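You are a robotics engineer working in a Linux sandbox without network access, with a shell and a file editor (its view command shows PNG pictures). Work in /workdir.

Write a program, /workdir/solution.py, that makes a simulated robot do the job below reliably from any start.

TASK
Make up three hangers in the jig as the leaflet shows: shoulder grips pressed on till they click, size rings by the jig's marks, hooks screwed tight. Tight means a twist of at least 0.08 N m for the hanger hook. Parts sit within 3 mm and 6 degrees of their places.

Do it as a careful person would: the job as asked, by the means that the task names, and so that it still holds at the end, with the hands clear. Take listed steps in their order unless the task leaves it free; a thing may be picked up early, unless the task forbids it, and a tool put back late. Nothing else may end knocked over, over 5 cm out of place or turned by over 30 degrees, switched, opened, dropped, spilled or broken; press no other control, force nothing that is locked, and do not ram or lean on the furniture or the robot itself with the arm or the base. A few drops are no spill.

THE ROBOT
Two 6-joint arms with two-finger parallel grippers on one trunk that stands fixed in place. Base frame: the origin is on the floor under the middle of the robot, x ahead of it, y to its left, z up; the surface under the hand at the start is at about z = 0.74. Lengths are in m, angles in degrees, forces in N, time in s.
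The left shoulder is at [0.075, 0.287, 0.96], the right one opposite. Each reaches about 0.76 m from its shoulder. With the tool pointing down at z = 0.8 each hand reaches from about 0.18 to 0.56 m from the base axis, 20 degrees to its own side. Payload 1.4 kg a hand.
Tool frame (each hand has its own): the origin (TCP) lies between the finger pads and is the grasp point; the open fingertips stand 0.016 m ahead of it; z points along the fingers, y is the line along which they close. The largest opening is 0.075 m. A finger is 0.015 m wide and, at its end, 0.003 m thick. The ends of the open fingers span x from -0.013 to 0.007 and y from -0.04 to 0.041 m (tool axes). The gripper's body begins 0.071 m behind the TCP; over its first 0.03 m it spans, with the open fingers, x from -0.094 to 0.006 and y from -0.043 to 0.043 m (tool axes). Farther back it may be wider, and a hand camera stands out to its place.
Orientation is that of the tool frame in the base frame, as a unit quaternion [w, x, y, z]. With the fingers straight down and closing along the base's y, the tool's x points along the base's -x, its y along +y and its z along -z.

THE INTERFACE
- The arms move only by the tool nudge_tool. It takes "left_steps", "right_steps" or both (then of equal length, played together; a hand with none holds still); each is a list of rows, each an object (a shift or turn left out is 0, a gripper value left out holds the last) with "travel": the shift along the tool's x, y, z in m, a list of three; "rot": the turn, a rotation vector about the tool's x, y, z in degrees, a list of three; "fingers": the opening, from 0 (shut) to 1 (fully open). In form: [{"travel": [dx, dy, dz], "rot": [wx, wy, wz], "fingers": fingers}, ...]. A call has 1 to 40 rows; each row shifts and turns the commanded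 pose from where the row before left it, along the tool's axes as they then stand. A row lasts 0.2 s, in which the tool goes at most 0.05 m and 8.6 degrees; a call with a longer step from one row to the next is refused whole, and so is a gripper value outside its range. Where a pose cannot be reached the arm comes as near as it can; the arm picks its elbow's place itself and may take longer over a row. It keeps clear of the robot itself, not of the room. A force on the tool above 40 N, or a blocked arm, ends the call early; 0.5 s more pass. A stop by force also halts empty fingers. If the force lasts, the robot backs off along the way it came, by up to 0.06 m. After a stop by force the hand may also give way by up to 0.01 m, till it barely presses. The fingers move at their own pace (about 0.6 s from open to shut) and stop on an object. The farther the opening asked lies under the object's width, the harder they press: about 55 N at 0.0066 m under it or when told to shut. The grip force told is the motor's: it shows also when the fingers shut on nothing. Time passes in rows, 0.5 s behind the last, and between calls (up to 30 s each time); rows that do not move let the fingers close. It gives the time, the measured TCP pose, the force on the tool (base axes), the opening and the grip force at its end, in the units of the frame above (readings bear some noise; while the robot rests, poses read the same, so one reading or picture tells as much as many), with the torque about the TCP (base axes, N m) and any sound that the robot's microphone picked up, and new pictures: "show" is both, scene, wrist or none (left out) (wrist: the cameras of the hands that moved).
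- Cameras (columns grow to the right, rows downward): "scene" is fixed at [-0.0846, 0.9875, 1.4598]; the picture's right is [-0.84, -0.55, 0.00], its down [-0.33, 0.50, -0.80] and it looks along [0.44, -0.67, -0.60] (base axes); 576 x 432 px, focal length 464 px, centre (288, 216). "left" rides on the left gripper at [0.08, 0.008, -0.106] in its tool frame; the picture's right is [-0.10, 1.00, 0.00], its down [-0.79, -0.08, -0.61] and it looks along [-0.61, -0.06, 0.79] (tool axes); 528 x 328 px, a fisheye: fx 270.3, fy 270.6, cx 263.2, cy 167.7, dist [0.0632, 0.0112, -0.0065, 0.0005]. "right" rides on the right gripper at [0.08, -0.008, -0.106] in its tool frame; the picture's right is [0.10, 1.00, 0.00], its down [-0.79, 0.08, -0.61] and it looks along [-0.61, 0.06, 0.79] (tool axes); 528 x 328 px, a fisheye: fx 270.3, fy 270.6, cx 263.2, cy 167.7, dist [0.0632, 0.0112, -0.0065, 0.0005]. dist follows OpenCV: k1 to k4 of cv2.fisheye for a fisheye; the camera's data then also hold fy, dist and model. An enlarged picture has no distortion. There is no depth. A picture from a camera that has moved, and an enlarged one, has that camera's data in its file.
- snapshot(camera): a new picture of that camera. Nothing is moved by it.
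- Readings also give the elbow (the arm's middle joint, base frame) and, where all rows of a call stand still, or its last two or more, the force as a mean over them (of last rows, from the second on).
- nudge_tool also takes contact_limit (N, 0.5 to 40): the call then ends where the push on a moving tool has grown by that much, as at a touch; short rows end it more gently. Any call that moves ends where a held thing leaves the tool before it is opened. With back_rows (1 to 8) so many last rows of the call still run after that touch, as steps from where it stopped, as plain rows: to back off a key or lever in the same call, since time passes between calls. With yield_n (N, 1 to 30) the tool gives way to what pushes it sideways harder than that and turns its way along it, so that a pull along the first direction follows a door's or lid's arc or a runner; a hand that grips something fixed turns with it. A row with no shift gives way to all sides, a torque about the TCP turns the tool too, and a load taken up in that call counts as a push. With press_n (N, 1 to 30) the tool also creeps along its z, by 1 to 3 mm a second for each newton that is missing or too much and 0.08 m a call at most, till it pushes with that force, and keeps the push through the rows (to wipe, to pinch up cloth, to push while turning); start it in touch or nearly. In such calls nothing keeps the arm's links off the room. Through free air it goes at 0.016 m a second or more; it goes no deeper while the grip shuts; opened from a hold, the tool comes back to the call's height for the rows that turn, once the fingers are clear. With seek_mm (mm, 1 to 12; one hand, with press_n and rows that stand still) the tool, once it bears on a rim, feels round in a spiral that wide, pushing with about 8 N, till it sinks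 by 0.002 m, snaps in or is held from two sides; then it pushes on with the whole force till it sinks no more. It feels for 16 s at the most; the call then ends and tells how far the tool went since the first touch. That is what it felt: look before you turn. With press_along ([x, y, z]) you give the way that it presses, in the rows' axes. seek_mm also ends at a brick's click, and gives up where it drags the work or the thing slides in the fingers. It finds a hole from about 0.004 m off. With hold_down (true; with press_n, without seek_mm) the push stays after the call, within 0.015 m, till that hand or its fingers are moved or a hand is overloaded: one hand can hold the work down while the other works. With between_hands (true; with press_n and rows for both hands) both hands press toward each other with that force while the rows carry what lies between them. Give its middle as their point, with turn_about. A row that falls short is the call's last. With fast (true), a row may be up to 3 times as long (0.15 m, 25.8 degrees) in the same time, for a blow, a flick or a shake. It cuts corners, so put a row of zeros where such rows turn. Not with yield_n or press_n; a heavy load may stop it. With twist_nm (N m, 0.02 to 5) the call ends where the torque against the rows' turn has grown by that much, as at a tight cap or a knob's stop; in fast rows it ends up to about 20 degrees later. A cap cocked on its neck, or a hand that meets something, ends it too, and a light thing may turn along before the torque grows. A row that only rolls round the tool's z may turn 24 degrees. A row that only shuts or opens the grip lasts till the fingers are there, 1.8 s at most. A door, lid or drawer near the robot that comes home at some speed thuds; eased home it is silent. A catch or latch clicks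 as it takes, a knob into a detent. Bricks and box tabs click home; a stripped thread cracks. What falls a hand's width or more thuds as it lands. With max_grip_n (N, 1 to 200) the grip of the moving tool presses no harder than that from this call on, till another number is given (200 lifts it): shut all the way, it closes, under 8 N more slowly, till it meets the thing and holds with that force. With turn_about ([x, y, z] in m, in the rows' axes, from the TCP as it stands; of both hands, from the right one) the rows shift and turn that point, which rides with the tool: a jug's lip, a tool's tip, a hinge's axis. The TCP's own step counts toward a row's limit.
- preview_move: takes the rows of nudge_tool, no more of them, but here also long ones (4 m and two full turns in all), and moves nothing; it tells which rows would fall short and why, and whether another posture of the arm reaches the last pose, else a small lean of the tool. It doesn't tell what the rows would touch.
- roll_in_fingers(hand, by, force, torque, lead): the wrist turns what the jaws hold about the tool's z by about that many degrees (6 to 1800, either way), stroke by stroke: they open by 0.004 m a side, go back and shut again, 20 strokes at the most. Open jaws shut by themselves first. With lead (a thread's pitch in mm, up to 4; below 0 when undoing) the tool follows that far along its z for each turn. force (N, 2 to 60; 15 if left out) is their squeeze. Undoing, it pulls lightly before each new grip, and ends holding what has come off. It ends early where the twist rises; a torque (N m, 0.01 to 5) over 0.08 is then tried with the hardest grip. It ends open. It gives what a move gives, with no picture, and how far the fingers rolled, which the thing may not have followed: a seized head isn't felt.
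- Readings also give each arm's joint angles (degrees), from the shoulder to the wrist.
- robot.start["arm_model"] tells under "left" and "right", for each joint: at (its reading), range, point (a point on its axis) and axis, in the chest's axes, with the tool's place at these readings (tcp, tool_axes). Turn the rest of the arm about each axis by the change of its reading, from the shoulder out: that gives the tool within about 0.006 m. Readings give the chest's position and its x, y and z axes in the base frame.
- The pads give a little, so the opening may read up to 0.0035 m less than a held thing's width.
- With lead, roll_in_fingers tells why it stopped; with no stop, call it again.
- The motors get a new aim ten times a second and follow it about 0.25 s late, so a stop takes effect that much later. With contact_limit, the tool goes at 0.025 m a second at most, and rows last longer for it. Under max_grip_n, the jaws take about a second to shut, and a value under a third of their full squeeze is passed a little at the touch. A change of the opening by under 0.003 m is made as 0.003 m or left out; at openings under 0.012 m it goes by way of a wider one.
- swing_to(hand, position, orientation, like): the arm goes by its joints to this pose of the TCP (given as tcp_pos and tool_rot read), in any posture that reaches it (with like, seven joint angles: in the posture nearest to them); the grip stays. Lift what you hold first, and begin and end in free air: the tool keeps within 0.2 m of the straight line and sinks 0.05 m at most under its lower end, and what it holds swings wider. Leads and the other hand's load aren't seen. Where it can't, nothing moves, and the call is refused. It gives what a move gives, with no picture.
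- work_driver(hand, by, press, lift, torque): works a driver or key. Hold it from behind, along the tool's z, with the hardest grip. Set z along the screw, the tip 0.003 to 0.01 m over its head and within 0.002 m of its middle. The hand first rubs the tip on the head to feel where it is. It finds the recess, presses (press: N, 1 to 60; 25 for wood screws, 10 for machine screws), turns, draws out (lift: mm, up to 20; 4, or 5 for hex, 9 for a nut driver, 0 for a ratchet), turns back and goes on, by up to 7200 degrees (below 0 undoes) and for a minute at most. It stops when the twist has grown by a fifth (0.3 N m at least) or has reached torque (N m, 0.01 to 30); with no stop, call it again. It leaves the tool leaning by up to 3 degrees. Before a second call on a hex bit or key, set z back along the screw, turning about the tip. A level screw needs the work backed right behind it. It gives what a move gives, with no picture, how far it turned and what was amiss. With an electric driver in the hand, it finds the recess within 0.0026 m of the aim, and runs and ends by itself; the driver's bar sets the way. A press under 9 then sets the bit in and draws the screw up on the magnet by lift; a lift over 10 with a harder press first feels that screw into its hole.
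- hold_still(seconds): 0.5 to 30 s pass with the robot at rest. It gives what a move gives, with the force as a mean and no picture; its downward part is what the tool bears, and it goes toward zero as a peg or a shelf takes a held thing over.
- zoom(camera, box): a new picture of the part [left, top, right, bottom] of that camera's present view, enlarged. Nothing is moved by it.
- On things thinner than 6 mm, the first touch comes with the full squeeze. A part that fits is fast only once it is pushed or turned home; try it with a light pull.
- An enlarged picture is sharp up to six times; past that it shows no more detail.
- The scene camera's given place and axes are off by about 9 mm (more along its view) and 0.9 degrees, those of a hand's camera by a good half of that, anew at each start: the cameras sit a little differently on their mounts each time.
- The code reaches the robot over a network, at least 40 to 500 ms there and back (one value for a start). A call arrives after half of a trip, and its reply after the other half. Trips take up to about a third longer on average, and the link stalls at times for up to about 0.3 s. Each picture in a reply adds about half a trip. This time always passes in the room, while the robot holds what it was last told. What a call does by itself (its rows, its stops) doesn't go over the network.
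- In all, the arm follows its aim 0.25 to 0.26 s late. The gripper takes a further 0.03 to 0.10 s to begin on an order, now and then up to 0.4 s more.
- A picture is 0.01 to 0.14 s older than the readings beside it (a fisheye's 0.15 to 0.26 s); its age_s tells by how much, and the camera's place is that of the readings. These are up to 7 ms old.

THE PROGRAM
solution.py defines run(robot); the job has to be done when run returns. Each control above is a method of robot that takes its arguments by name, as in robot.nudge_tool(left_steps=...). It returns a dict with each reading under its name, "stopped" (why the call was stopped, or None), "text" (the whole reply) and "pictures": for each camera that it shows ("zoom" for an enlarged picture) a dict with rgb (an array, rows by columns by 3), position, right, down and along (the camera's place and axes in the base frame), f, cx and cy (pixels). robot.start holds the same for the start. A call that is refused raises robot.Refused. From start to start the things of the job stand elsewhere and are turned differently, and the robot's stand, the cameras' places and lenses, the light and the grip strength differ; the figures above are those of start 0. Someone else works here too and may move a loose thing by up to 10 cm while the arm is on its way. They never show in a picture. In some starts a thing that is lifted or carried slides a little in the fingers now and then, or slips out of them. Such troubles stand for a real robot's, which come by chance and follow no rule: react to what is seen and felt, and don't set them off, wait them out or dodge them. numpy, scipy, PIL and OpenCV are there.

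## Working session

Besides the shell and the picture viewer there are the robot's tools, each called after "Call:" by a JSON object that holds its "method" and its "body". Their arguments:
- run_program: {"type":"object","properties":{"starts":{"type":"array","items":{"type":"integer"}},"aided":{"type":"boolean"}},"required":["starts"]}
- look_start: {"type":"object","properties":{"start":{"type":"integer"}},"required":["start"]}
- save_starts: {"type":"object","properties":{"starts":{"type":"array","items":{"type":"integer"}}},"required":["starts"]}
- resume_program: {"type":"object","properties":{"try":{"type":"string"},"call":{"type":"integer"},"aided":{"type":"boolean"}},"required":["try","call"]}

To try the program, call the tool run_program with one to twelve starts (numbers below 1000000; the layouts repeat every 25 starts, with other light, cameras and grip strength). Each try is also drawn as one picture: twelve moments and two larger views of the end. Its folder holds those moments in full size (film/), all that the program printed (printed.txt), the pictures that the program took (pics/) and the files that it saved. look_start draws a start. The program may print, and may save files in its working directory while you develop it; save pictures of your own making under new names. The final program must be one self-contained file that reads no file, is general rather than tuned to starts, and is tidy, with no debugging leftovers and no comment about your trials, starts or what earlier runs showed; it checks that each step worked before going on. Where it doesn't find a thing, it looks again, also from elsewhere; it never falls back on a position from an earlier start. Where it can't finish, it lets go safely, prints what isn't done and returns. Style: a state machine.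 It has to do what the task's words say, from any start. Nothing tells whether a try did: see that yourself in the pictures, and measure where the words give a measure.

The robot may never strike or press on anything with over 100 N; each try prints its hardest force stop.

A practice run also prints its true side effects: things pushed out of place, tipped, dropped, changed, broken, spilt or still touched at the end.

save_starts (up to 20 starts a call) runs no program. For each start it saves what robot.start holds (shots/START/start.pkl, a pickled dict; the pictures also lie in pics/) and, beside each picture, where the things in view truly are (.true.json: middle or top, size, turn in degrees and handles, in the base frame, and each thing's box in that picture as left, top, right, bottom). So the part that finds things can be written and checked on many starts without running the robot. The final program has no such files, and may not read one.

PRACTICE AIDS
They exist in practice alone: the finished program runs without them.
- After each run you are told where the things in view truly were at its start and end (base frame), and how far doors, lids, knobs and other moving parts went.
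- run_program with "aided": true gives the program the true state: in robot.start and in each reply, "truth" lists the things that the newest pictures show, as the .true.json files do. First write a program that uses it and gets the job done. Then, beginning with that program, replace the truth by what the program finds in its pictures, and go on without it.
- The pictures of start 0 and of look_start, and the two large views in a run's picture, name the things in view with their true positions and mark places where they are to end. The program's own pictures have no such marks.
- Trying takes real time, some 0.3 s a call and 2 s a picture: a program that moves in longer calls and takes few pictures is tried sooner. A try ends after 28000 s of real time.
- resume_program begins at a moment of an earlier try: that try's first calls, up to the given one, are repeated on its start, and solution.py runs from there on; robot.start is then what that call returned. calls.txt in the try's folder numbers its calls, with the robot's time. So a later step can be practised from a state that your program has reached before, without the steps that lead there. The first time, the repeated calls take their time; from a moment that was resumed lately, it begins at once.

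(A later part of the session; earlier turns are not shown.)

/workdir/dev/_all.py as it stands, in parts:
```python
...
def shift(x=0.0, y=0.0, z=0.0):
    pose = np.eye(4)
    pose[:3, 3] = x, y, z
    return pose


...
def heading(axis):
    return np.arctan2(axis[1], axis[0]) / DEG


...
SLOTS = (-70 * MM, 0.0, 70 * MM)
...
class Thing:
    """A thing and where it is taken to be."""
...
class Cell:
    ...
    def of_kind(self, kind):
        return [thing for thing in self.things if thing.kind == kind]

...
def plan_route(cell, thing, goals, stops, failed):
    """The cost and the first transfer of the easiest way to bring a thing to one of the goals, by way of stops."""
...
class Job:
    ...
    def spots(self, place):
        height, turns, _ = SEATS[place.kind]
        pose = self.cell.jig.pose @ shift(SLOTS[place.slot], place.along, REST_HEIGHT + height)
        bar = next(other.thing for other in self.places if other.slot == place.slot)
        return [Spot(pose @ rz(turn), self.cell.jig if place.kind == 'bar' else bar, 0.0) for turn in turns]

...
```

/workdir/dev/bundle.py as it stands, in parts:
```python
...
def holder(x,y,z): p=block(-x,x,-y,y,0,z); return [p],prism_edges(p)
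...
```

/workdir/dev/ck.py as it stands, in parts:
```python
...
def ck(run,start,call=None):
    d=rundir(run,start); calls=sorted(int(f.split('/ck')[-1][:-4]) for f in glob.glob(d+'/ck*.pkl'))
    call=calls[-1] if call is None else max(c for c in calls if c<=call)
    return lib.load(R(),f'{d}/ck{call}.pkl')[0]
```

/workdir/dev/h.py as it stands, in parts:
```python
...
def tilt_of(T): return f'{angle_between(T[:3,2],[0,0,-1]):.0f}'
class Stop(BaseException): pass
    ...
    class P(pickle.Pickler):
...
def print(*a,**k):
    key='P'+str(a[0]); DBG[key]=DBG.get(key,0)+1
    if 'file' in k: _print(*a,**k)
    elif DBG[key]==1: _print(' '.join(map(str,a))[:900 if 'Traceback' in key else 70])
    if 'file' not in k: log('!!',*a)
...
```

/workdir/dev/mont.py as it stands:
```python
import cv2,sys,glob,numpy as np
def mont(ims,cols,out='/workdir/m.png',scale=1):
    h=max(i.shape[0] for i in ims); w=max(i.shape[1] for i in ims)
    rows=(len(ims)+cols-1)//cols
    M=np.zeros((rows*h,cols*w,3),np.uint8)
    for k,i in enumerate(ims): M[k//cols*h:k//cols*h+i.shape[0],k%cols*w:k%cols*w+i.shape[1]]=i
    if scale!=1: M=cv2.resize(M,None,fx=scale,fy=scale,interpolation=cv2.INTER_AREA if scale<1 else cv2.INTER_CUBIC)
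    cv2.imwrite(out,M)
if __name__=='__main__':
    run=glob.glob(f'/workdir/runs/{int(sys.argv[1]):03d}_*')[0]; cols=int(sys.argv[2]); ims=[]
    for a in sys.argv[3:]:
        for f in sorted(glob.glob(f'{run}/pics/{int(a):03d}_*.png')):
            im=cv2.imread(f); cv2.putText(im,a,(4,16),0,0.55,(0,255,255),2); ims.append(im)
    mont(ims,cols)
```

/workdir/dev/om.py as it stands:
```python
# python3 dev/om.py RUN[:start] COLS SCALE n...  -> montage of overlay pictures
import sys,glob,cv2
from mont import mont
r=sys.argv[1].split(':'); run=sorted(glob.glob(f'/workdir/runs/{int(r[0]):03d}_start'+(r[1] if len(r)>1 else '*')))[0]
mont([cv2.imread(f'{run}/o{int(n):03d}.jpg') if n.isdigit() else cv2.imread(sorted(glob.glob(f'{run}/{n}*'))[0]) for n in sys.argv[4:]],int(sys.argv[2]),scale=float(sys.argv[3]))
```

```bash
cd /workdir && for s in 30 31 35; do echo == $s; grep -n "did not arrive" runs/029_start$s/log.txt | head -3; n=$(grep -n "DELIVER: the left arm did not arrive" runs/029_start$s/log.txt | head -1 | cut -d: -f1); sed -n "$((n-32)),$((n+6))p" runs/029_start$s/log.txt; done
```

```text
== 30
677:!! DELIVER: the left arm did not arrive
681:!! DELIVER: the left arm did not arrive
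  o486 c1068 r hook* 0.89/240/0.97/2 | 0.7 -1.0 1.4 0.0 -0.4 -1.4
DELIVER call 1068 cpu 250 [the hook of the far hanger] 
  o487 c1071 r jig 0.83/700/0.77/2 | 0.6 0.2 0.9 0.1 -0.1 -0.1
  o488 c1072 r hook* 0.89/240/0.96/0 | -0.3 -0.0 0.1 -0.0 0.4 0.6
  o489 c1075 r jig 0.85/700/0.79/5 | 0.8 -0.8 -0.4 -0.1 -0.1 -0.1
  o490 c1076 r hook* 0.86/240/0.95/0 | 0.5 0.1 -0.3 0.1 -0.5 0.2
  o491 c1079 l jig 0.91/700/0.93/5 | -1.7 1.0 -0.5 0.1 0.1 -0.1
  o492 c1080 r bar 0.95/145/0.84/4 | 0.2 0.7 -0.0 -0.1 1.1 -0.1
  o493 c1081 l bar 0.93/104/0.54/3 | -0.9 -0.3 0.1 -0.1 1.9 0.0
  o494,495 c1081 r hook* 0.85/420/0.98/0 | -0.1 -0.0 -0.2 0.0 0.3 0.8
  miss 6.92 3.87 0.00 1.01 0.22 -1.80 q 53 53 51 26 104 73
  lined 9 -0.04 -0.11 -0.00 -0.94 0.20 2.36
  o496 c1091 r bar 0.95/142/0.79/4 | -0.9 0.9 -0.5 -0.1 1.5 0.0
  o497 c1092 l bar 0.94/105/0.48/5 | -0.8 -0.2 0.1 -0.1 2.4 -0.0
  o498,499 c1092 r hook* 0.86/432/0.98/0 | -0.2 -0.0 0.2 -0.1 -0.1 -0.4
  miss -0.25 0.29 -0.00 -0.87 0.66 2.92 q 53 53 50 25 106 77
  o500 c1095 r bar 0.98/118/0.96/2 | -0.2 0.2 -0.7 -0.0 0.5 -0.0
  o501 c1096 l bar 0.95/85/0.58/3 | -0.2 -0.4 0.3 -0.1 1.4 -0.0
  o502,503 c1096 r hook* 0.85/429/0.97/0 | 0.1 -0.4 -0.1 -0.3 0.2 0.1
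  depth -0.1 0.0 3.9 0.9 0.3 -2.6
  o504 c1100 r bar 0.98/86/0.93/2 | 1.0 -0.4 -0.5 0.0 -0.3 -0.1
  o505 c1101 l bar 0.97/83/0.64/1 | 0.3 -0.3 0.0 -0.0 0.1 -0.0
  o506,507 c1101 r hook 0.87/533/0.98/0 | -0.1 -0.2 -0.2 -0.0 0.0 0.8
  depth -0.2 0.0 3.8 0.0 0.0 -1.9
CHOOSE call 1101 cpu 259 [the hook of the far hanger] 
PICK call 1101 cpu 259 [the hook of the far hanger] hook at 0.464 0.210 left w48 final tilt 28>28
  o508 c1107 l hook 0.89/274/0.97/0 | -1.5 0.2 0.5 -0.0 -0.0 -0.2
  o509 c1110 l hook 0.90/272/0.96/1 | 0.6 0.4 0.3 -0.1 0.4 -1.6
  o510 c1113 l hook 0.91/272/0.97/0 | -0.2 -0.2 0.3 0.1 0.3 -0.1
  gap 44.8 off -0.0 0.0 -1.0 0.0 0.4 0.1 q 18 20 95 40 106 -3
  o511 c1122 l hook* 0.86/248/0.95/0 | -0.7 0.0 0.4 0.1 0.1 -0.2
DELIVER call 1122 cpu 261 [the hook of the far hanger] 
!! DELIVER: the left arm did not arrive
RECOVER call 1123 cpu 261 [the hook of the far hanger] 
CHOOSE call 1128 cpu 261 [the hook of the far hanger] 
DELIVER call 1128 cpu 261 [the hook of the far hanger] 
!! DELIVER: the left arm did not arrive
RECOVER call 1129 cpu 261 [the hook of the far hanger] 
CHOOSE call 1134 cpu 261 [the hook of the far hanger] 
== 31
702:!! DELIVER: the left arm did not arrive
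  o506 c1078 r hook* 0.85/251/0.97/0 | -0.2 -0.1 0.4 -0.1 -0.7 -0.3
  o507 c1081 l jig 0.87/700/0.88/1 | -0.8 0.6 -0.1 0.1 0.1 -0.0
  o508 c1082 r bar 0.98/168/0.96/15 | 2.4 1.5 -0.1 -0.0 -1.1 -0.1
  o509 c1083 l bar 0.93/118/0.27/1 | 0.4 -0.2 -0.1 0.0 -0.1 0.1
  o510,511 c1083 r hook* 0.85/454/0.96/1 | 0.5 0.1 -0.8 0.0 0.8 0.9
  miss 5.23 3.11 -0.00 1.05 -2.06 -1.08 q 53 52 49 40 94 85
  lined 8 -0.19 0.15 -0.00 0.75 -0.60 -1.48
  o512 c1092 r bar 0.97/183/0.84/6 | 1.4 1.2 -0.6 -0.0 -1.0 -0.0
  o513 c1093 l bar 0.92/118/0.29/1 | 0.5 -0.1 -0.1 0.0 -0.2 0.1
  o514,515 c1093 r hook* 0.84/449/0.97/0 | 0.1 0.1 -0.1 0.1 -0.0 -0.1
  miss -0.93 -0.13 -0.00 0.68 -0.44 -1.25 q 53 52 49 38 95 84
  lined 2 -0.05 -0.12 -0.00 0.81 -0.36 -1.94
  o516 c1096 r bar 0.97/182/0.81/6 | 1.5 1.0 -0.6 -0.0 -0.9 0.1
  o517 c1097 l bar 0.96/117/0.29/1 | 0.5 -0.1 -0.1 0.0 -0.1 0.1
  o518,519 c1097 r hook* 0.85/448/0.97/0 | 0.1 -0.0 -0.1 0.0 -0.0 0.1
  miss -0.04 -0.25 -0.00 0.79 -0.30 -1.90 q 53 52 49 38 94 84
  o520 c1100 r bar 0.97/147/0.92/4 | 1.4 1.0 -0.4 -0.0 -0.8 0.0
  o521 c1101 l bar 0.93/98/0.33/2 | 0.0 -0.6 0.4 -0.0 0.0 0.1
  o522,523 c1101 r hook* 0.82/454/0.96/1 | -0.1 0.9 -0.2 0.9 0.4 0.9
  depth 0.6 0.4 4.1 0.6 0.6 2.8
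  o524 c1105 r bar 0.98/142/0.96/5 | 1.5 0.2 -1.1 -0.0 -0.7 -0.2
  o525 c1106 l bar 0.90/100/0.35/0 | -0.1 -0.3 -0.0 -0.0 0.2 0.1
  o526,527 c1106 r hook 0.82/529/0.95/0 | -0.1 0.3 0.1 0.0 0.9 -0.3
  depth 0.2 0.2 4.1 0.8 0.4 2.5
CHOOSE call 1106 cpu 276 [the hook of the far hanger] 
PICK call 1106 cpu 276 [the hook of the far hanger] hook at 0.400 0.225 left w48 final tilt 28>28
  o528 c1112 l hook 0.85/274/0.96/1 | -0.3 -1.0 0.6 -0.0 -0.5 -0.0
  o529 c1115 l hook 0.86/273/0.97/1 | 0.2 0.2 0.5 -0.2 -0.3 -0.2
  o530 c1118 l hook 0.88/273/0.96/1 | -0.0 -0.6 0.2 -0.2 -0.3 0.3
  gap 44.5 off -0.7 -0.0 0.7 0.1 0.0 0.2 q 21 11 108 38 106 -13
  o531 c1125 l hook* 0.86/245/0.93/1 | 0.2 -0.2 0.4 -0.4 -0.9 -0.8
DELIVER call 1125 cpu 278 [the hook of the far hanger] 
!! DELIVER: the left arm did not arrive
RECOVER call 1126 cpu 279 [the hook of the far hanger] 
CHOOSE call 1131 cpu 279 [the hook of the far hanger] 
DELIVER call 1131 cpu 279 [the hook of the far hanger] 
  o532 c1134 l jig 0.87/696/0.88/1 | -0.2 -0.4 -0.2 -0.1 0.0 -0.0
  o533 c1135 l hook* 0.47/244/0.84/7 BAD | -4.8 5.2 1.5 4.9 4.0 -1.0
  o534 c1135 l hook* 0.87/232/0.95/6 | -14.4 15.9 4.9 17.3 11.5 14.8
== 35
671:!! DELIVER: the left arm did not arrive
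675:!! DELIVER: the left arm did not arrive
  miss 4.35 4.15 -0.00 1.32 -2.27 -2.08 q 55 48 61 27 105 77
  lined 13 0.23 -0.10 -0.00 0.72 -1.12 -2.19
  o482 c1049 r bar 0.97/157/0.77/5 | 1.0 1.3 -0.6 -0.0 -1.1 0.0
  o483 c1050 l bar 0.95/121/0.29/1 | 0.1 -0.2 0.1 0.0 0.1 0.2
  o484,485 c1050 r hook* 0.83/427/0.96/0 | -0.2 -0.1 0.1 -0.1 0.0 0.2
  miss -0.64 0.27 -0.00 0.85 -1.25 -2.32 q 55 48 61 26 106 77
  lined 7 0.08 0.05 -0.00 0.76 -1.41 -2.54
  o486 c1058 r bar 0.97/157/0.79/5 | 1.4 1.1 -0.6 -0.0 -1.2 -0.0
  o487 c1059 l bar 0.95/121/0.33/1 | 0.2 -0.2 0.1 0.0 0.1 0.1
  o488,489 c1059 r hook* 0.83/427/0.96/0 | -0.1 0.0 0.1 -0.0 0.1 -0.7
  miss 0.53 -0.23 -0.00 0.78 -1.56 -1.90 q 55 48 61 26 105 77
  lined 13 0.21 0.01 -0.00 1.10 -1.21 -2.18
  o490 c1074 r bar 0.97/156/0.77/5 | 1.0 1.2 -0.8 -0.0 -1.0 0.1
  o491 c1077 l bar 0.98/121/0.32/1 | 0.4 -0.2 0.1 0.0 0.2 0.2
  o492,493 c1077 r hook* 0.83/427/0.95/0 | 0.3 -0.1 -0.2 -0.1 -0.0 0.7
  miss -0.23 0.22 -0.00 1.12 -1.03 -2.73 q 55 48 61 25 105 76
  o494 c1080 r bar 0.83/146/0.90/3 | 0.6 1.2 -0.1 -0.0 -0.2 0.1
  o495 c1081 l bar 0.93/99/0.36/7 | 0.1 -1.0 0.9 -0.1 0.7 -0.1
  o496,497 c1081 r hook* 0.84/423/0.96/1 | 0.6 0.9 -0.0 1.1 -0.1 0.4
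  depth 0.7 0.2 4.0 0.4 0.3 2.9
  o498 c1085 r bar 0.97/113/0.88/6 | 1.8 1.2 -0.6 0.0 -0.8 -0.2
  o499 c1086 l bar 0.91/101/0.31/2 | 0.4 -0.3 0.2 0.0 0.1 0.1
  o500,501 c1086 r hook 0.84/527/0.97/0 | -0.0 0.3 0.1 0.1 0.4 -0.1
  depth 0.3 0.1 4.1 0.4 -0.0 3.0
CHOOSE call 1086 cpu 266 [the hook of the far hanger] 
PICK call 1086 cpu 266 [the hook of the far hanger] hook at 0.394 0.224 left w48 final tilt 28>28
  o502 c1092 l hook 0.84/273/0.89/0 | 0.2 -0.1 -0.2 -0.2 0.2 0.0
  o503 c1095 l hook 0.87/272/0.93/1 | -0.9 -1.2 0.2 -0.2 0.3 -0.5
  o504 c1098 l hook 0.87/272/0.95/0 | -0.1 0.5 0.2 -0.2 0.1 -0.1
  gap 44.8 off 0.5 -0.3 -0.2 -0.1 0.2 0.2 q 21 16 102 45 111 1
  o505 c1105 l hook* 0.85/247/0.95/0 | -0.3 -0.7 0.6 -0.3 -0.1 -0.5
DELIVER call 1105 cpu 269 [the hook of the far hanger] 
!! DELIVER: the left arm did not arrive
RECOVER call 1106 cpu 269 [the hook of the far hanger] 
CHOOSE call 1111 cpu 269 [the hook of the far hanger] 
DELIVER call 1111 cpu 269 [the hook of the far hanger] 
!! DELIVER: the left arm did not arrive
RECOVER call 1112 cpu 269 [the hook of the far hanger] 
CHOOSE call 1117 cpu 269 [the hook of the far hanger] 
```

```bash
cd /workdir && cat src/c_parts.py; ls runs/029_start30 | head -20; ls runs/029_start30/film
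```

```text
# ---------------------------------------------------------------- the things of the job (outlines in mm)

TABLE = 0.74
SLOTS = (-70 * MM, 0.0, 70 * MM)
PLATE_HEIGHT, REST_HEIGHT = 12.1 * MM, 30.1 * MM
BAR_HEIGHT, STUD_HEIGHT, NOTCH_MIDDLE = 74 * MM, 99 * MM, 155.5 * MM
GRIP_HEIGHT, GRIP_SEAT = 15.7 * MM, 11 * MM
LOOP_RADIUS, LOOP_HEIGHT, THREAD_DEPTH = 22 * MM, 59.8 * MM, 11 * MM
HOLDER_HEIGHT, PEG_HEIGHT = 12.2 * MM, 22 * MM
PEGS = (-70 * MM, 0.0, 70 * MM)


def make_jig():
    """Origin: middle of the plate's underside; x runs across the slots, y along them."""
    prisms = []
    for s in (-1, 1):
        prisms.append(block(-95, 95, s * 142.2, s * 194.7, 12.1, 29.8))
        stop = [(180.7, 29.8), (195, 29.8), (195, 39.05), (185, 39.05), (180.7, 34)]
        prisms.append(extrude([(s * y, z) for y, z in stop], 0, -95, 95))
        for a, b in ((-99.85, -76.55), (-63.45, -6.55), (6.55, 63.45), (76.55, 99.85)):
            post = [(a, 12.1), (b, 12.1), (b, 68), (b - 3.8, 76), (a + 3.8, 76), (a, 68)]
            prisms.append(extrude(post, 1, s * 75 - 6.95, s * 75 + 6.95))
    plate = block(-104, 104, -198.2, 198.2, 0.2, 12.1)
    edges = [edge for corners in prisms for edge in prism_edges(corners)] + prism_edges(plate)[4:8]
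    return Shape(prisms + [plate], edges)


def make_bar():
    """Origin: on the stud's axis, level with the feet; y runs along the bar, z along the stud."""
    half = [(0, 45.4), (22.45, 45.4), (132.6, 1.3), (178.5, 1.3), (178.5, 22.2), (174.8, 22.2), (173.5, 18.2),
            (138.8, 18.2), (136.8, 22.6), (132.2, 22.9), (21.9, 72.3), (0, 72.3)]
    wood = [block(-4.55, 4.55, -21.9, 21.9, 45.4, 72.3)]
    edges = path_edges(np.linspace((0, 0, 74.5), (0, 0, 97), 40), 2.4)
    for s in (-1, 1):
        for corners in ((1, 2, 9, 10), (2, 7, 8, 9), (2, 3, 6, 7), (3, 4, 5, 6)):
            wood.append(extrude([(s * half[k][0], half[k][1]) for k in corners], 0, -4.55, 4.55))
        for x in (-4.55, 4.55):
            edges += path_edges([(x, s * y, z) for y, z in half], 1.3)
        edges += path_edges([(-4.55, s * 178.5, 22.2), (4.55, s * 178.5, 22.2)], 1.3)
    return Shape([rounded(corners, 1.3) for corners in wood] + [extrude(disc(2.1, 8), 2, 73, 99)], edges)


def make_grip():
    """Origin: between the feet; y runs along the channel."""
    legs = [extrude([(s * 10.25, 0), (s * 10.25, 9.5), (s * 6.3, 9.5), (s * 6.3, 2), (s * 8, 0)], 1, -16, 16)
            for s in (-1, 1)]
    back = block(-9.35, 9.35, -15.1, 15.1, 10.3, 14.9)
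    return Shape(legs + [rounded(back, 0.8)],
                 prism_edges(legs[0]) + prism_edges(legs[1]) + prism_edges(back, 0.8)[4:], MM)


def make_ring():
    edges = rim(10.03, 0.7) + rim(10.03, 13.15) + rim(9.3, 14) + rim(2.9, 13.9)
    return Shape([np.vstack([extrude(disc(10.03), 2, 0.7, 13.15), extrude(disc(9.3), 2, 0, 13.9)])],
                 edges + path_edges(np.linspace((0, 0, 0.7), (0, 0, 13.15), 20), 10.03), MM)


def make_hook():
    """Origin: middle of the ferrule's mouth; the loop lies in the x-z plane and is open toward +x."""
    turns = np.linspace(236, -15, 15) * DEG
    wire = np.vstack([[(0, 0, 18.5), (0, 0, 32)], np.c_[22 * np.cos(turns), 0 * turns, 59.8 + 22 * np.sin(turns)]])
    edges = rim(6.42, 0) + rim(6.42, 14) + path_edges(np.linspace((0, 0, 0), (0, 0, 14), 25), 6.42)
    rods = [rounded(np.array([a, b]) * MM, 1.2) for a, b in zip(wire[:-2:2], wire[2::2])]
    return Shape([np.vstack([extrude(disc(6.42), 2, 0, 14), extrude(disc(2.2), 2, 14, 18.5)])] + rods,
                 edges + path_edges(wire, 1.7), 1.5 * MM)


def make_holder():
    """Origin: middle of the underside; the pegs stand along x."""
    plate = block(-94.7, 94.7, -21.75, 21.75, 0, 11.6)
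    return Shape([plate], prism_edges(plate))


JIG, BAR, GRIP, RING, HOOK, HOLDER = make_jig(), make_bar(), make_grip(), make_ring(), make_hook(), make_holder()


# ---------------------------------------------------------------- the robot (link and tool frames)

def box_shape(*sizes):
    corners = block(*sizes)
    return Shape([corners], prism_edges(corners), 10 * MM)


LIMBS = {1: box_shape(-38, 38, -45, 45, 40, 290), 2: box_shape(-92, 25, -42, 42, -20, 250),
         3: box_shape(-40, 40, -42, 42, -20, 105)}


def camera_mount(hand):
    s = SIDE[hand]
    along = unit([-0.609, -0.0597 * s, 0.791])
    down = unit(np.cross(along, [-0.0975 * s, 0.9952, 0]))
    pose = shift(0.08, 0.008 * s, -0.106)
    pose[:3, :3] = np.c_[np.cross(down, along), down, along]
    return pose


def finger_points(points, side, gap):
    return (np.array(points, float) + [0, gap / MM / 2, 0]) * [1, side, 1]


def finger_outline(gap):
    """The edges of both fingers that their own camera sees against the room."""
    inner = [(6.7, 0, 15.4), (-2.4, 0, 15.2), (-11.8, -0.1, 7.5), (-19.1, -0.1, -2.2), (-39.3, 0.5, -30.6)]
    outer = [(6.7, 2.6, 15.4), (7.3, 7.05, -12.1), (7.6, 13.4, -28.2), (8.1, 22.9, -52.6)]
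    core = [(6.5, 0.2, 15), (-2.2, 0.2, 15), (-17.5, 0.2, -2), (6.7, 0.2, -2), (6.5, 2.3, 15), (7, 6.7, -12)]
    edges = [edge for side in (-1, 1) for path in (inner, outer, [(6.7, 0.7, 16.1), (6.7, 2, 16.1)])
             for edge in path_edges(finger_points(path, side, gap))]
    return Shape([finger_points(core, side, gap) * MM for side in (-1, 1)], edges, MM)


@functools.lru_cache(maxsize=None)
def hand_shape(gap_mm, with_camera=True):
    """Fingers, body and camera, for what they hide and what they may hit."""
    tip = [(6.7, 0, 16), (-2.4, 0, 16), (6.7, 2.6, 16), (-2.4, 2.6, 16), (-11.8, 0, 7.5), (-11.8, 3.5, 7.5),
           (7.3, 0, -12), (7.3, 7, -12), (-26.5, 0, -12), (-26.5, 5, -12)]
    root = tip[6:] + [(8.3, 2, -71), (8.1, 24, -52), (8.3, 27, -71), (-39.3, 0.5, -30.6), (-88, 2, -53),
                      (-88, 2, -71), (-88, 24, -71), (-88, 20, -53)]
    solids = [finger_points(points, side, gap_mm * MM) * MM for side in (-1, 1) for points in (tip, root)]
    rail = max(46, gap_mm / 2 + 25)
    solids += [block(-94, 9, -rail, rail, -96, -64), extrude(disc(33, 8) - [44, 0], 2, -200, -96)]
    solids += [block(0, 102, -24, 24, -134, -90)] * with_camera
    return Shape(solids, [(corners[a], corners[b], 0.0) for corners in solids
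                          for a, b in {tuple(sorted(pair)) for face in ConvexHull(corners).simplices
                                       for pair in itertools.combinations(face, 2)}], 6 * MM)
calls.txt
ck1008.pkl
ck1045.pkl
ck1068.pkl
ck110.pkl
ck1101.pkl
ck1122.pkl
ck1128.pkl
ck1134.pkl
ck1154.pkl
ck1185.pkl
ck131.pkl
ck1377.pkl
ck1397.pkl
ck1435.pkl
ck152.pkl
ck1640.pkl
ck1663.pkl
ck1683.pkl
ck1705.pkl
00_0s.png
01_70s.png
02_128s.png
03_258s.png
04_507s.png
05_695s.png
06_950s.png
07_1173s.png
08_1606s.png
09_2188s.png
10_2426s.png
11_2799s.png
```

```bash
cd /workdir && python3 dev/om.py 029:30 3 1 510 511 512 513 514 515; sed -n 676,700p runs/029_start30/log.txt; sed -n '1113,1135p' runs/029_start30/calls.txt | cut -c1-220
```

```text
DELIVER call 1122 cpu 261 [the hook of the far hanger] 
!! DELIVER: the left arm did not arrive
RECOVER call 1123 cpu 261 [the hook of the far hanger] 
CHOOSE call 1128 cpu 261 [the hook of the far hanger] 
DELIVER call 1128 cpu 261 [the hook of the far hanger] 
!! DELIVER: the left arm did not arrive
RECOVER call 1129 cpu 261 [the hook of the far hanger] 
CHOOSE call 1134 cpu 261 [the hook of the far hanger] 
DELIVER call 1134 cpu 261 [the hook of the far hanger] 
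  o512 c1137 l jig 0.85/700/0.79/5 | -0.7 1.6 0.3 0.0 0.1 0.1
  o513 c1138 l hook* 0.64/244/0.67/16 | -2.9 13.6 -0.6 9.8 2.3 1.1
  o514 c1141 l jig 0.82/700/0.72/3 | -0.2 -0.6 0.4 -0.1 -0.0 -0.1
  o515 c1142 l hook* 0.80/235/0.91/10 | -1.0 5.2 3.1 5.9 0.7 1.1
  o516 c1145 r jig 0.82/700/0.63/1 | -0.6 0.3 -0.1 0.0 0.0 0.0
  o517 c1146 l bar 0.20/188/0.14/7 BAD | -0.1 -0.5 0.1 0.1 -1.8 0.1
  o518 c1147 r bar 0.18/204/0.20/18 BAD | 0.2 2.1 1.3 0.2 -0.3 -0.2
!! DELIVER: the bar is not to be seen
RECOVER call 1147 cpu 268 [the hook of the far hanger] 
CHOOSE call 1154 cpu 268 [the hook of the far hanger] 
DELIVER call 1154 cpu 268 [the hook of the far hanger] 
  o519 c1159 l jig 0.92/700/0.88/1 | 0.1 0.7 0.4 0.0 -0.0 0.0
  o520 c1160 l hook* 0.88/233/0.92/0 | -0.1 0.2 0.0 0.5 0.6 0.7
  o521 c1163 l jig 0.91/652/0.90/1 | -0.1 0.5 -0.0 0.0 0.0 -0.0
  o522 c1164 l hook* 0.89/234/0.93/1 | 0.1 -0.1 -0.2 0.2 0.3 1.5
  o523 c1167 r jig 0.73/700/0.65/0 BAD | 0.2 -0.3 -0.0 -0.0 0.0 0.0
1113 1497.1 s zoom
1114 1498.4 s nudge_tool
1115 1499.2 s nudge_tool
1116 1500.5 s nudge_tool
1117 1501.9 s nudge_tool
1118 1503.4 s nudge_tool
1119 1504.5 s hold_still
1120 1506.2 s nudge_tool
1121 1507.0 s nudge_tool
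1122 1507.1 s zoom
1123 1511.0 s nudge_tool
1124 1512.1 s hold_still
1125 1512.9 s swing_to
1126 1515.5 s nudge_tool
1127 1516.2 s nudge_tool
1128 1517.3 s hold_still
1129 1519.2 s nudge_tool
1130 1520.3 s hold_still
1131 1521.1 s swing_to
1132 1523.5 s nudge_tool
1133 1524.4 s nudge_tool
1134 1525.5 s hold_still
1135 1530.0 s nudge_tool
```

View /workdir/m.png

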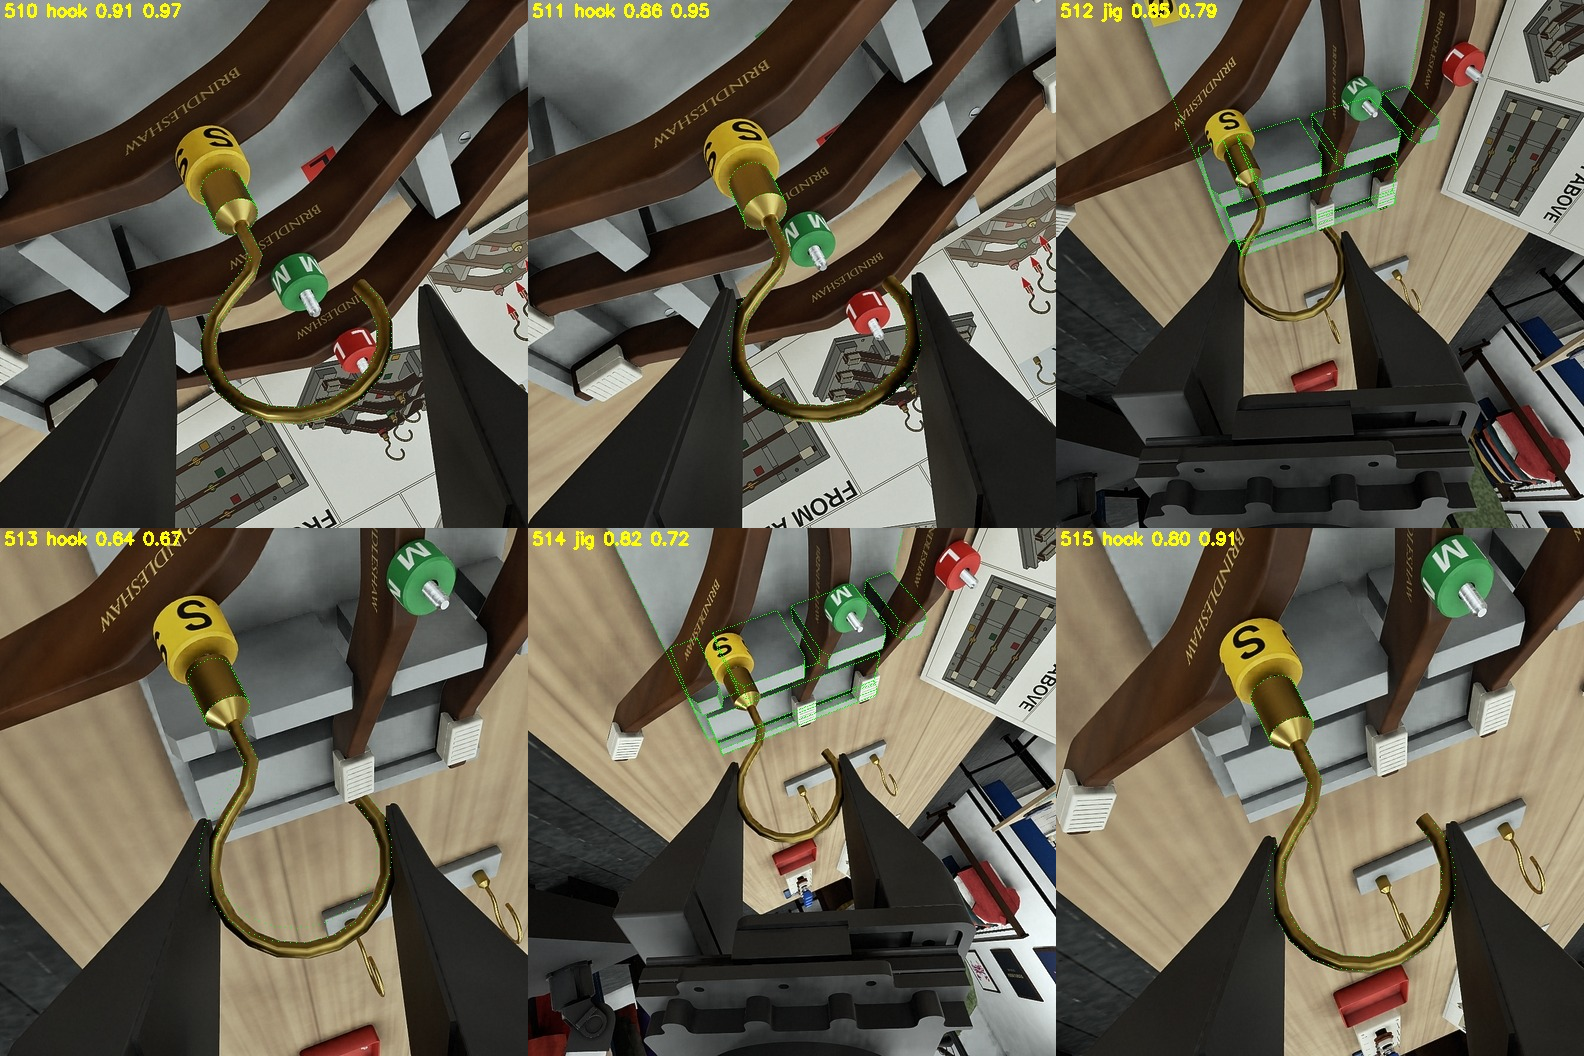

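```bash
cd /workdir; cat dev/ck.py dev/ed.py; sed -n 60,187p src/a_geometry.py
```

```text
from lib import *
import lib,os,time,pickle
exec(open('/workdir/dev/h.py').read().split('class Counting')[0],lib.__dict__); lib.NOTE=lambda *a:None
class R: n=0
def ck(run,start,call=None):
    d=rundir(run,start); calls=sorted(int(f.split('/ck')[-1][:-4]) for f in glob.glob(d+'/ck*.pkl'))
    call=calls[-1] if call is None else max(c for c in calls if c<=call)
    return lib.load(R(),f'{d}/ck{call}.pkl')[0]
def sub(p,a,b,n=1):
    p='/workdir/'+(p if '/' in p else __import__('glob').glob(f'/workdir/src/{p}_*.py')[0][9:])
    s=open(p).read(); assert s.count(a)>=1,(p,a); open(p,'w').write(s.replace(a,b) if n==0 else s.replace(a,b,n))
def cut(p,a,b,new):
    p='/workdir/'+(p if '/' in p else __import__('glob').glob(f'/workdir/src/{p}_*.py')[0][9:])
    s=open(p).read(); i=s.index(a); j=s.index(b,i+1) if b else len(s); open(p,'w').write(s[:i]+new+s[j:])
    return pose


def step_between(a, b):
    """The step that leads from pose a to pose b, in the axes of a."""
    pose = inverse(a) @ b
    return np.r_[pose[:3, 3], Rotation.from_matrix(pose[:3, :3]).as_rotvec()]


def step_map(pose):
    """Turns a small step in a pose's axes into the same motion in its parent's axes."""
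    turn, place = pose[:3, :3], pose[:3, 3]
    return np.block([[turn, np.cross(place, turn.T).T], [np.zeros((3, 3)), turn]])


def raised(pose, height):
    return shift(z=height) @ pose


def spread(sizes, about=np.eye(4)):
    """The covariance of a step with these doubts (mm, degrees) along the axes of a pose."""
    return step_map(about) @ np.diag((np.array(sizes) * MM_DEG) ** 2) @ step_map(about).T


def aimed(azimuth, tilt):
    """Tool axes: fingers down, then leaning out toward the azimuth with the camera trailing."""
    return rz(azimuth) @ ry(180 - tilt)


def heading(axis):
    return np.arctan2(axis[1], axis[0]) / DEG


def wrap(deg, period=360):
    return (deg + period / 2) % period - period / 2


def angle_between(a, b):
    return np.arccos(np.clip(unit(a) @ unit(b), -1, 1)) / DEG


def cheapest(costs, most):
    """Indices of the lowest finite costs, in rising order."""
    order = np.argsort(costs)[:most]
    return order[np.isfinite(costs[order])]


# ---------------------------------------------------------------- arm kinematics

SIDE = {'left': 1, 'right': -1}
JOINT_LOW = np.array([-148, -88, 2, -88, 2, -118.0])
JOINT_HIGH = np.array([173, 118, 175, 88, 178, 118.0])
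SHOULDER_OUT, UPPER_ARM, FOREARM, FOREARM_OFF = 0.02, 0.264, 0.245, 0.06
WRIST, HAND, HAND_OFF = 0.07404, 0.16625, 0.044
LINK_MASSES = ((1, 1.3, (0, 0, 0.13)), (2, 1.0, (-0.04, 0, 0.12)), (3, 0.45, (0, 0, 0.05)),
               (4, 0.4, (0, 0, 0.02)), (5, 0.7, (-0.04, 0, -0.09)))


def arm_base(hand):
    return np.array([0.06, 0.3 * SIDE[hand], 0.96])


def link_poses(q, hand):
    """Poses of the six links; the last one is the tool frame."""
    s = SIDE[hand]
    steps = (shift(*arm_base(hand)) @ rz(-s * q[0]),
             shift(SHOULDER_OUT) @ ry(q[1]),
             shift(z=UPPER_ARM) @ ry(q[2]),
             shift(-FOREARM_OFF, 0, FOREARM) @ ry(q[3]),
             shift(z=WRIST) @ rx(-s * (q[4] - 90)),
             shift(z=HAND) @ rz(-s * q[5]) @ shift(HAND_OFF))
    return list(itertools.accumulate(steps, np.matmul))


def forward(q, hand):
    return link_poses(q, hand)[-1]


def joints_for(poses, hand):
    """Joint angles (degrees) that give a tool pose, or each of an array of them; NaN where out of reach."""
    s = SIDE[hand]
    across, ahead = poses[..., :3, 0], poses[..., :3, 2]
    wrist = poses[..., :3, 3] - HAND_OFF * across - HAND * ahead - arm_base(hand)
    pan = np.arctan2(wrist[..., 1], wrist[..., 0])
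    outward = np.stack([np.cos(pan), np.sin(pan), 0 * pan], -1)
    sideways = np.stack([-np.sin(pan), np.cos(pan), 0 * pan], -1)
    pitch = np.arctan2((ahead * outward).sum(-1), ahead[..., 2]) % (2 * np.pi)
    lean = np.arcsin(np.clip(-(ahead * sideways).sum(-1), -1, 1))
    unrolled = unit(np.cross(sideways, ahead))
    roll = np.arctan2((across * np.cross(ahead, unrolled)).sum(-1), (across * unrolled).sum(-1))
    out = np.hypot(wrist[..., 0], wrist[..., 1]) - SHOULDER_OUT - WRIST * np.sin(pitch)
    up = wrist[..., 2] - WRIST * np.cos(pitch)
    fore = np.hypot(FOREARM, FOREARM_OFF)
    c = (out * out + up * up - UPPER_ARM ** 2 - fore ** 2) / (2 * UPPER_ARM * fore)
    bend = np.where(abs(c) <= 1, np.arccos(np.clip(c, -1, 1)), np.nan)
    shoulder = np.arctan2(out, up) - np.arctan2(fore * np.sin(bend), UPPER_ARM + fore * c)
    elbow = bend + np.arctan2(FOREARM_OFF, FOREARM)
    q = np.stack([-s * pan, shoulder, elbow, pitch - shoulder - elbow, np.pi / 2 - s * lean, -s * roll], -1)
    return q / DEG + 0 * bend[..., None]


def strain(q):
    """How awkward a posture is: 0 is easy, infinite is out of reach or at a joint's end."""
    room = np.minimum(q - JOINT_LOW, JOINT_HIGH - q)
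    room[..., 4] = 0.6 * room[..., 4]
    cost = (np.clip(1 - room / 40, 0, 1) ** 2).sum(-1) + (np.maximum(54 - q[..., 2], 0) / 13) ** 2
    return np.where((room.min(-1) > 5) & (q[..., 2] > 32), cost, np.inf)


def jacobian(q, hand, point=None):
    """Velocity (m) of a point that rides with the tool, and turn (rad), per degree of each joint."""
    links, s = link_poses(q, hand), SIDE[hand]
    point = links[5][:3, 3] if point is None else point
    links[5] = links[5] @ shift(-HAND_OFF)
    axes = np.array([sign * link[:3, k] for link, k, sign in zip(links, (2, 1, 1, 1, 0, 2), (-s, 1, 1, 1, -s, -s))])
    arms = point - np.array([link[:3, 3] for link in links])
    return np.vstack([np.cross(axes, arms).T, axes.T]) * DEG


def gravity_torques(q, hand):
    links, torques = link_poses(q, hand), np.zeros(6)
    axes = {1: links[1][:3, 1], 2: links[2][:3, 1], 3: links[3][:3, 1], 4: -SIDE[hand] * links[4][:3, 0]}
    for k, mass, middle in LINK_MASSES:
        centre = carry(links[k], middle)
        for j in range(1, min(k, 4) + 1):
            lever = centre - links[j][:3, 3]
            torques[j] -= 9.81 * mass * (axes[j][0] * lever[1] - axes[j][1] * lever[0])
    return torques
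```

```bash
cd /workdir && for s in 26 36; do echo == $s; n=$(grep -n "does not get tight" runs/029_start$s/log.txt | head -1 | cut -d: -f1); head -$n runs/029_start$s/log.txt | tac | sed '/^FASTEN/q' | tac | grep -E "depth|turned 0|turned -0|FASTEN|gap [4-9]|gap 1[0-9]" | cut -c1-100 | head -70; done
```

```text
== 26
FASTEN call 1170 cpu 290 [the hook of the far hanger] 
  depth 1.0 0.1 3.7 0.0 1.3 79.6
  turned 0 gap 4.6 lag 0.1 -1.2 0.8 -0.3 0.3 -1.6
  depth 1.3 -0.2 3.4 0.3 1.5 69.2
  turned 165 gap 4.6 lag 0.2 1.5 -0.7 -0.1 1.0 -1.8
  turned 142 gap 4.6 lag 0.4 1.6 -0.7 -0.6 1.7 -2.3
  turned 71 gap 4.2 lag 0.4 -1.6 1.4 -0.6 0.9 -2.2
  turned 47 gap 4.9 lag 0.4 -2.0 1.8 -0.6 0.9 -2.1
  turned 24 gap 5.3 lag 0.3 -1.6 1.0 -0.4 0.9 -2.2
  turned 0 gap 5.3 lag 0.1 -1.3 1.1 -1.2 0.7 -2.2
  depth 1.2 -0.3 2.8 -1.7 1.0 -112.2
  turned 164 gap 4.9 lag 0.2 1.5 -0.9 -0.1 1.4 -1.9
  turned 140 gap 4.6 lag 0.4 1.3 0.1 -0.9 1.5 -2.0
  turned 70 gap 4.2 lag 0.4 -1.7 1.4 -0.4 0.8 -1.7
  turned 47 gap 4.9 lag 0.5 -1.9 1.5 -0.4 1.1 -1.3
  turned 23 gap 4.9 lag 0.4 -1.9 1.7 -0.9 1.2 -2.3
  turned 0 gap 5.3 lag 0.2 -1.5 1.2 -0.9 0.8 -2.2
  depth 0.8 0.2 2.9 0.1 1.1 71.6
  turned 167 gap 4.6 lag 0.2 1.5 -0.8 0.4 0.9 -2.1
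  turned 143 gap 4.2 lag 0.3 1.5 -0.3 -0.6 1.1 -2.1
  turned 72 gap 4.2 lag 0.4 -2.0 2.1 -1.0 0.9 -2.0
  turned 48 gap 4.6 lag 0.4 -2.0 1.9 -0.6 1.0 -2.2
  turned 24 gap 4.6 lag 0.4 -1.9 1.9 -0.9 0.9 -2.3
  turned 0 gap 4.9 lag 0.2 -1.7 1.8 -1.4 0.6 -2.2
  depth 1.2 -0.1 2.1 -1.8 0.9 -113.2
  turned 163 gap 4.6 lag 0.3 1.1 0.0 -0.4 0.9 -2.3
  turned 140 gap 4.2 lag 0.3 1.1 0.6 -1.1 1.1 -2.1
  turned 70 gap 4.2 lag 0.4 -1.9 1.9 -0.9 0.9 -2.0
  turned 47 gap 4.6 lag 0.5 -2.2 2.2 -0.8 0.8 -1.9
  turned 23 gap 4.9 lag 0.4 -2.1 2.2 -1.4 0.8 -2.3
  turned 0 gap 5.3 lag 0.1 -1.8 2.0 -1.5 0.4 -2.5
  depth 0.8 0.1 2.0 0.0 1.0 71.1
  turned 167 gap 4.2 lag 0.2 0.8 1.0 -0.8 0.6 -1.5
  turned 72 gap 4.2 lag 0.5 -1.9 2.1 -1.3 0.7 -2.3
  turned 48 gap 4.6 lag 0.5 -2.3 2.6 -1.4 0.7 -2.0
  turned 24 gap 4.9 lag 0.4 -2.0 1.9 -1.0 0.7 -1.5
  turned 0 gap 5.3 lag 0.1 -1.9 2.2 -1.9 0.5 -2.4
  depth 1.7 -0.4 0.9 -2.2 1.0 -114.0
  turned 162 gap 4.6 lag 0.2 1.1 0.2 -0.7 1.0 -2.1
  turned 139 gap 4.2 lag 0.4 0.9 1.0 -1.5 1.5 -1.5
  turned 70 gap 4.2 lag 0.4 -2.4 2.9 -1.5 0.8 -2.3
  turned 46 gap 4.6 lag 0.4 -2.1 2.1 -0.8 0.9 -1.7
  turned 23 gap 4.9 lag 0.4 -2.2 2.4 -1.5 0.9 -2.4
  turned 0 gap 5.3 lag 0.1 -1.9 2.3 -1.9 0.6 -1.8
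  depth 1.1 -0.1 1.1 0.2 1.5 71.2
  turned 48 gap 4.6 lag 0.4 -2.4 3.1 -2.1 0.8 -2.1
  turned 24 gap 4.6 lag 0.4 -2.3 2.6 -1.6 0.9 -1.7
  turned 0 gap 4.9 lag 0.2 -2.1 2.7 -2.2 0.5 -2.3
  depth 1.5 -0.3 0.6 -0.4 -1.4 -118.1
  turned 45 gap 4.2 lag 0.3 -1.8 2.4 -1.7 0.6 -1.7
  turned 23 gap 4.2 lag 0.3 -2.1 2.7 -1.8 0.6 -2.8
  turned 0 gap 5.3 lag 0.0 -1.9 2.3 -1.3 0.5 -3.3
  depth 1.8 -0.7 -0.3 0.4 2.3 81.7
  turned 0 gap 5.3 lag -0.1 -1.7 2.5 -2.0 -0.1 -3.2
  depth 1.7 -0.6 -0.2 0.4 2.1 81.3
  turned 0 gap 5.3 lag -0.1 -1.9 2.6 -1.9 0.0 -3.1
  depth 1.5 -0.7 -0.2 0.5 2.0 81.2
  turned 0 gap 5.3 lag -0.1 -1.6 2.0 -1.2 0.2 -3.3
  depth 1.9 -0.7 -0.3 0.5 2.1 81.1
  turned 0 gap 5.3 lag -0.2 -1.9 2.5 -1.6 -0.3 -3.6
  depth 1.5 -0.4 0.1 0.5 1.9 80.9
  turned 0 gap 5.3 lag -0.1 -1.7 2.3 -1.6 -0.2 -3.4
  depth 2.3 0.3 -0.1 0.3 1.9 80.6
  turned 0 gap 5.3 lag -0.1 -1.9 2.5 -1.5 -0.0 -3.2
  depth 1.7 -0.4 0.0 0.4 2.1 81.0
  turned 0 gap 5.3 lag -0.1 -1.8 2.2 -1.4 0.1 -3.5
!! FASTEN: the hook does not get tight
== 36
FASTEN call 1240 cpu 289 [the hook of the middle hanger] 
  depth -0.1 0.0 4.1 -0.2 0.3 87.1
  turned 0 gap 3.7 lag 0.1 -1.4 1.0 -1.2 0.6 -1.8
  depth -0.1 0.1 3.9 -0.1 0.3 73.6
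  turned 0 gap 3.7 lag 0.2 -1.2 0.6 -0.8 0.6 -1.8
  depth -0.1 0.2 3.7 -0.2 -0.0 -108.4
  turned 0 gap 3.7 lag 0.2 -1.3 0.9 -0.9 0.4 -1.6
  depth -0.0 0.1 3.0 -0.0 0.3 72.1
  turned 0 gap 3.7 lag 0.1 -1.3 0.9 -0.9 0.2 -1.6
  depth -0.1 -0.2 2.8 -0.0 0.1 -110.9
  turned 0 gap 3.4 lag 0.1 -1.0 0.9 -0.7 0.2 -1.8
  depth 0.0 0.0 2.3 -0.0 0.3 72.2
  turned 0 gap 3.9 lag 0.0 -1.1 0.6 -0.6 0.1 -1.5
  depth -0.0 0.1 2.0 -0.1 0.1 -109.8
  turned 0 gap 3.6 lag 0.1 -1.3 1.1 -1.0 0.1 -1.6
  depth 0.1 -0.2 1.2 0.0 0.4 72.1
  turned 0 gap 3.7 lag 0.1 -0.9 0.6 -0.5 0.2 -1.7
  depth -0.1 0.1 1.1 -0.2 0.3 -109.9
  turned 0 gap 7.3 lag 0.1 -1.2 0.6 -0.1 0.2 -3.3
  depth -0.4 -0.3 1.4 -0.3 0.3 88.6
  turned 0 gap 7.2 lag -0.0 -0.8 0.5 -0.2 0.0 -3.0
  depth -0.4 -0.2 1.5 -0.3 0.2 88.7
  turned 0 gap 7.5 lag -0.0 -0.7 0.2 0.1 0.0 -2.9
  depth -0.4 -0.1 1.4 -0.3 0.2 88.5
  turned 0 gap 7.2 lag -0.1 -1.0 0.2 0.3 -0.1 -3.1
  depth -0.4 -0.2 1.4 -0.3 0.2 88.7
  turned 0 gap 7.3 lag -0.0 -1.0 0.6 -0.1 0.1 -3.2
  depth -0.4 -0.2 1.3 -0.1 0.1 88.4
  turned 0 gap 7.0 lag -0.1 -0.9 0.4 0.1 -0.0 -3.0
  depth -0.4 -0.1 1.5 -0.2 0.1 88.9
  turned 0 gap 7.0 lag -0.1 -1.0 0.8 -0.2 0.1 -3.0
  depth -0.4 -0.0 1.4 -0.3 0.2 88.6
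  turned 0 gap 6.9 lag -0.1 -1.0 0.6 -0.2 -0.2 -3.2
!! FASTEN: the hook does not get tight
```

```bash
cd /workdir/dev && cat lib.py | head -30; cat > t90.py <<'E'
from ck import *
import lib,sys
from multiprocessing import Pool
def one(a):
    run,s=a
    job=ck(run,s,300); cell=job.cell; out=[]
    hooks=cell.of_kind('hook'); holder=cell.of_kind('holder')[0]
    cell.things=[holder]+hooks
    for p in job.places:
        if p.kind!='hook':
            p.thing=lib.Thing(p.kind,job.spots(p)[0].pose,'red' if p.kind=='ring' else None) if p.kind!='bar' else lib.Thing('bar',cell.jig.pose@lib.shift(lib.SLOTS[p.slot],0,lib.REST_HEIGHT)); cell.things.append(p.thing); p.done=True
    txt=f'{s} jig {np.round(cell.jig.pose[:2,3],3)} holder {np.round(holder.pose[:2,3],3)} {lib.heading(holder.pose[:3,0]):.0f}: '
    left=list(hooks)
    for p in job.places[-3:]:
        rs=[lib.plan_route(cell,h,job.spots(p),[],[]) for h in left]
        k=int(np.argmin([r[0] for r in rs])); c,t=rs[k]
        txt+=f'| {c:.1f} '+(f'{t.arm.hand[0]} w{t.grasp.width*1000:.0f} tilt {lib.tilt_of(t.spot.pose@t.grasp.pose)}' if t else '')
        h=left.pop(k); h.pose=job.spots(p)[0].pose
    return txt
with Pool(6) as P:
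    for t in P.imap(one,[('025',0),('025',7)]+[('029',s) for s in (26,27,28,29,30,31,34,35,36)]+[('028',33)]): print(t)
E
time python3 t90.py
```

```text
import glob,json,pickle,sys,time
_src=''.join(open(f).read() for f in sorted(glob.glob('/workdir/src/[a-y]_*.py')))
exec(compile(_src,'/workdir/dev/_all.py','exec')); open('/workdir/dev/_all.py','w').write(_src)
from mont import mont
np.set_printoptions(precision=2,suppress=True,linewidth=200)
def rundir(run,start='*'): return sorted(glob.glob(f'/workdir/runs/{run:03d}_start{start}'))[0]
def loadpic(run,n,kind='*',start='*'):
    f=sorted(glob.glob(f'{rundir(run,start)}/pics/{n:03d}_{kind}.png'))[0]
    p=json.load(open(f[:-4]+'.json')); p['rgb']=cv2.imread(f)[:,:,::-1].copy(); return p
def overlay(view,items,s=1,screens=(),im=None,col=(0,255,0)):
    if im is None: im=cv2.resize(view.rgb[:,:,::-1],None,fx=s,fy=s,interpolation=cv2.INTER_CUBIC)
    for shape,pose in items:
        P=carry(pose,shape.outline(carry(inverse(pose),view.pose[:3,3]))[0]); P=P[unhidden(view,P,screens)]
        uv=np.round((view.project(P)+.5)*s-.5).astype(int); im[uv[:,1],uv[:,0]]=col
    return im
def wire(view,corners,im,s=1,col=(0,200,255)):
    H=ConvexHull(corners)
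    for i,(tri,nb) in enumerate(zip(H.simplices,H.neighbors)):
        for k in range(3):
            if H.equations[i,:3]@H.equations[nb[k],:3]<0.999:
                a,b=corners[np.delete(tri,k)]; uv=(view.project(a+(b-a)*np.linspace(0,1,12)[:,None])+.5)*s-.5
                cv2.polylines(im,[np.round(uv.clip(-5000,5000)).astype(np.int32)],False,col,1)
    return immultiprocessing.pool.RemoteTraceback: 
"""
Traceback (most recent call last):
  File "/workdir/dev/t90.py", line 6, in one
    job=ck(run,s,300); cell=job.cell; out=[]
  File "/workdir/dev/ck.py", line 6, in ck
    d=rundir(run,start); calls=sorted(int(f.split('/ck')[-1][:-4]) for f in glob.glob(d+'/ck*.pkl'))
  File "/workdir/dev/lib.py", line 6, in rundir
    def rundir(run,start='*'): return sorted(glob.glob(f'/workdir/runs/{run:03d}_start{start}'))[0]
                                                                       ^^^^^^^^^
ValueError: Unknown format code 'd' for object of type 'str'
"""

The above exception was the direct cause of the following exception:

Traceback (most recent call last):
  File "/workdir/dev/t90.py", line 21, in <module>
    for t in P.imap(one,[('025',0),('025',7)]+[('029',s) for s in (26,27,28,29,30,31,34,35,36)]+[('028',33)]): print(t)
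             ~~~~~~^^^^^^^^^^^^^^^^^^^^^^^^^^^^^^^^^^^^^^^^^^^^^^^^^^^^^^^^^^^^^^^^^^^^^^^^^^^^^^^^^^^^^^^^^^
ValueError: Unknown format code 'd' for object of type 'str'

real	0m0.947s
user	0m0.938s
sys	0m0.138s
```

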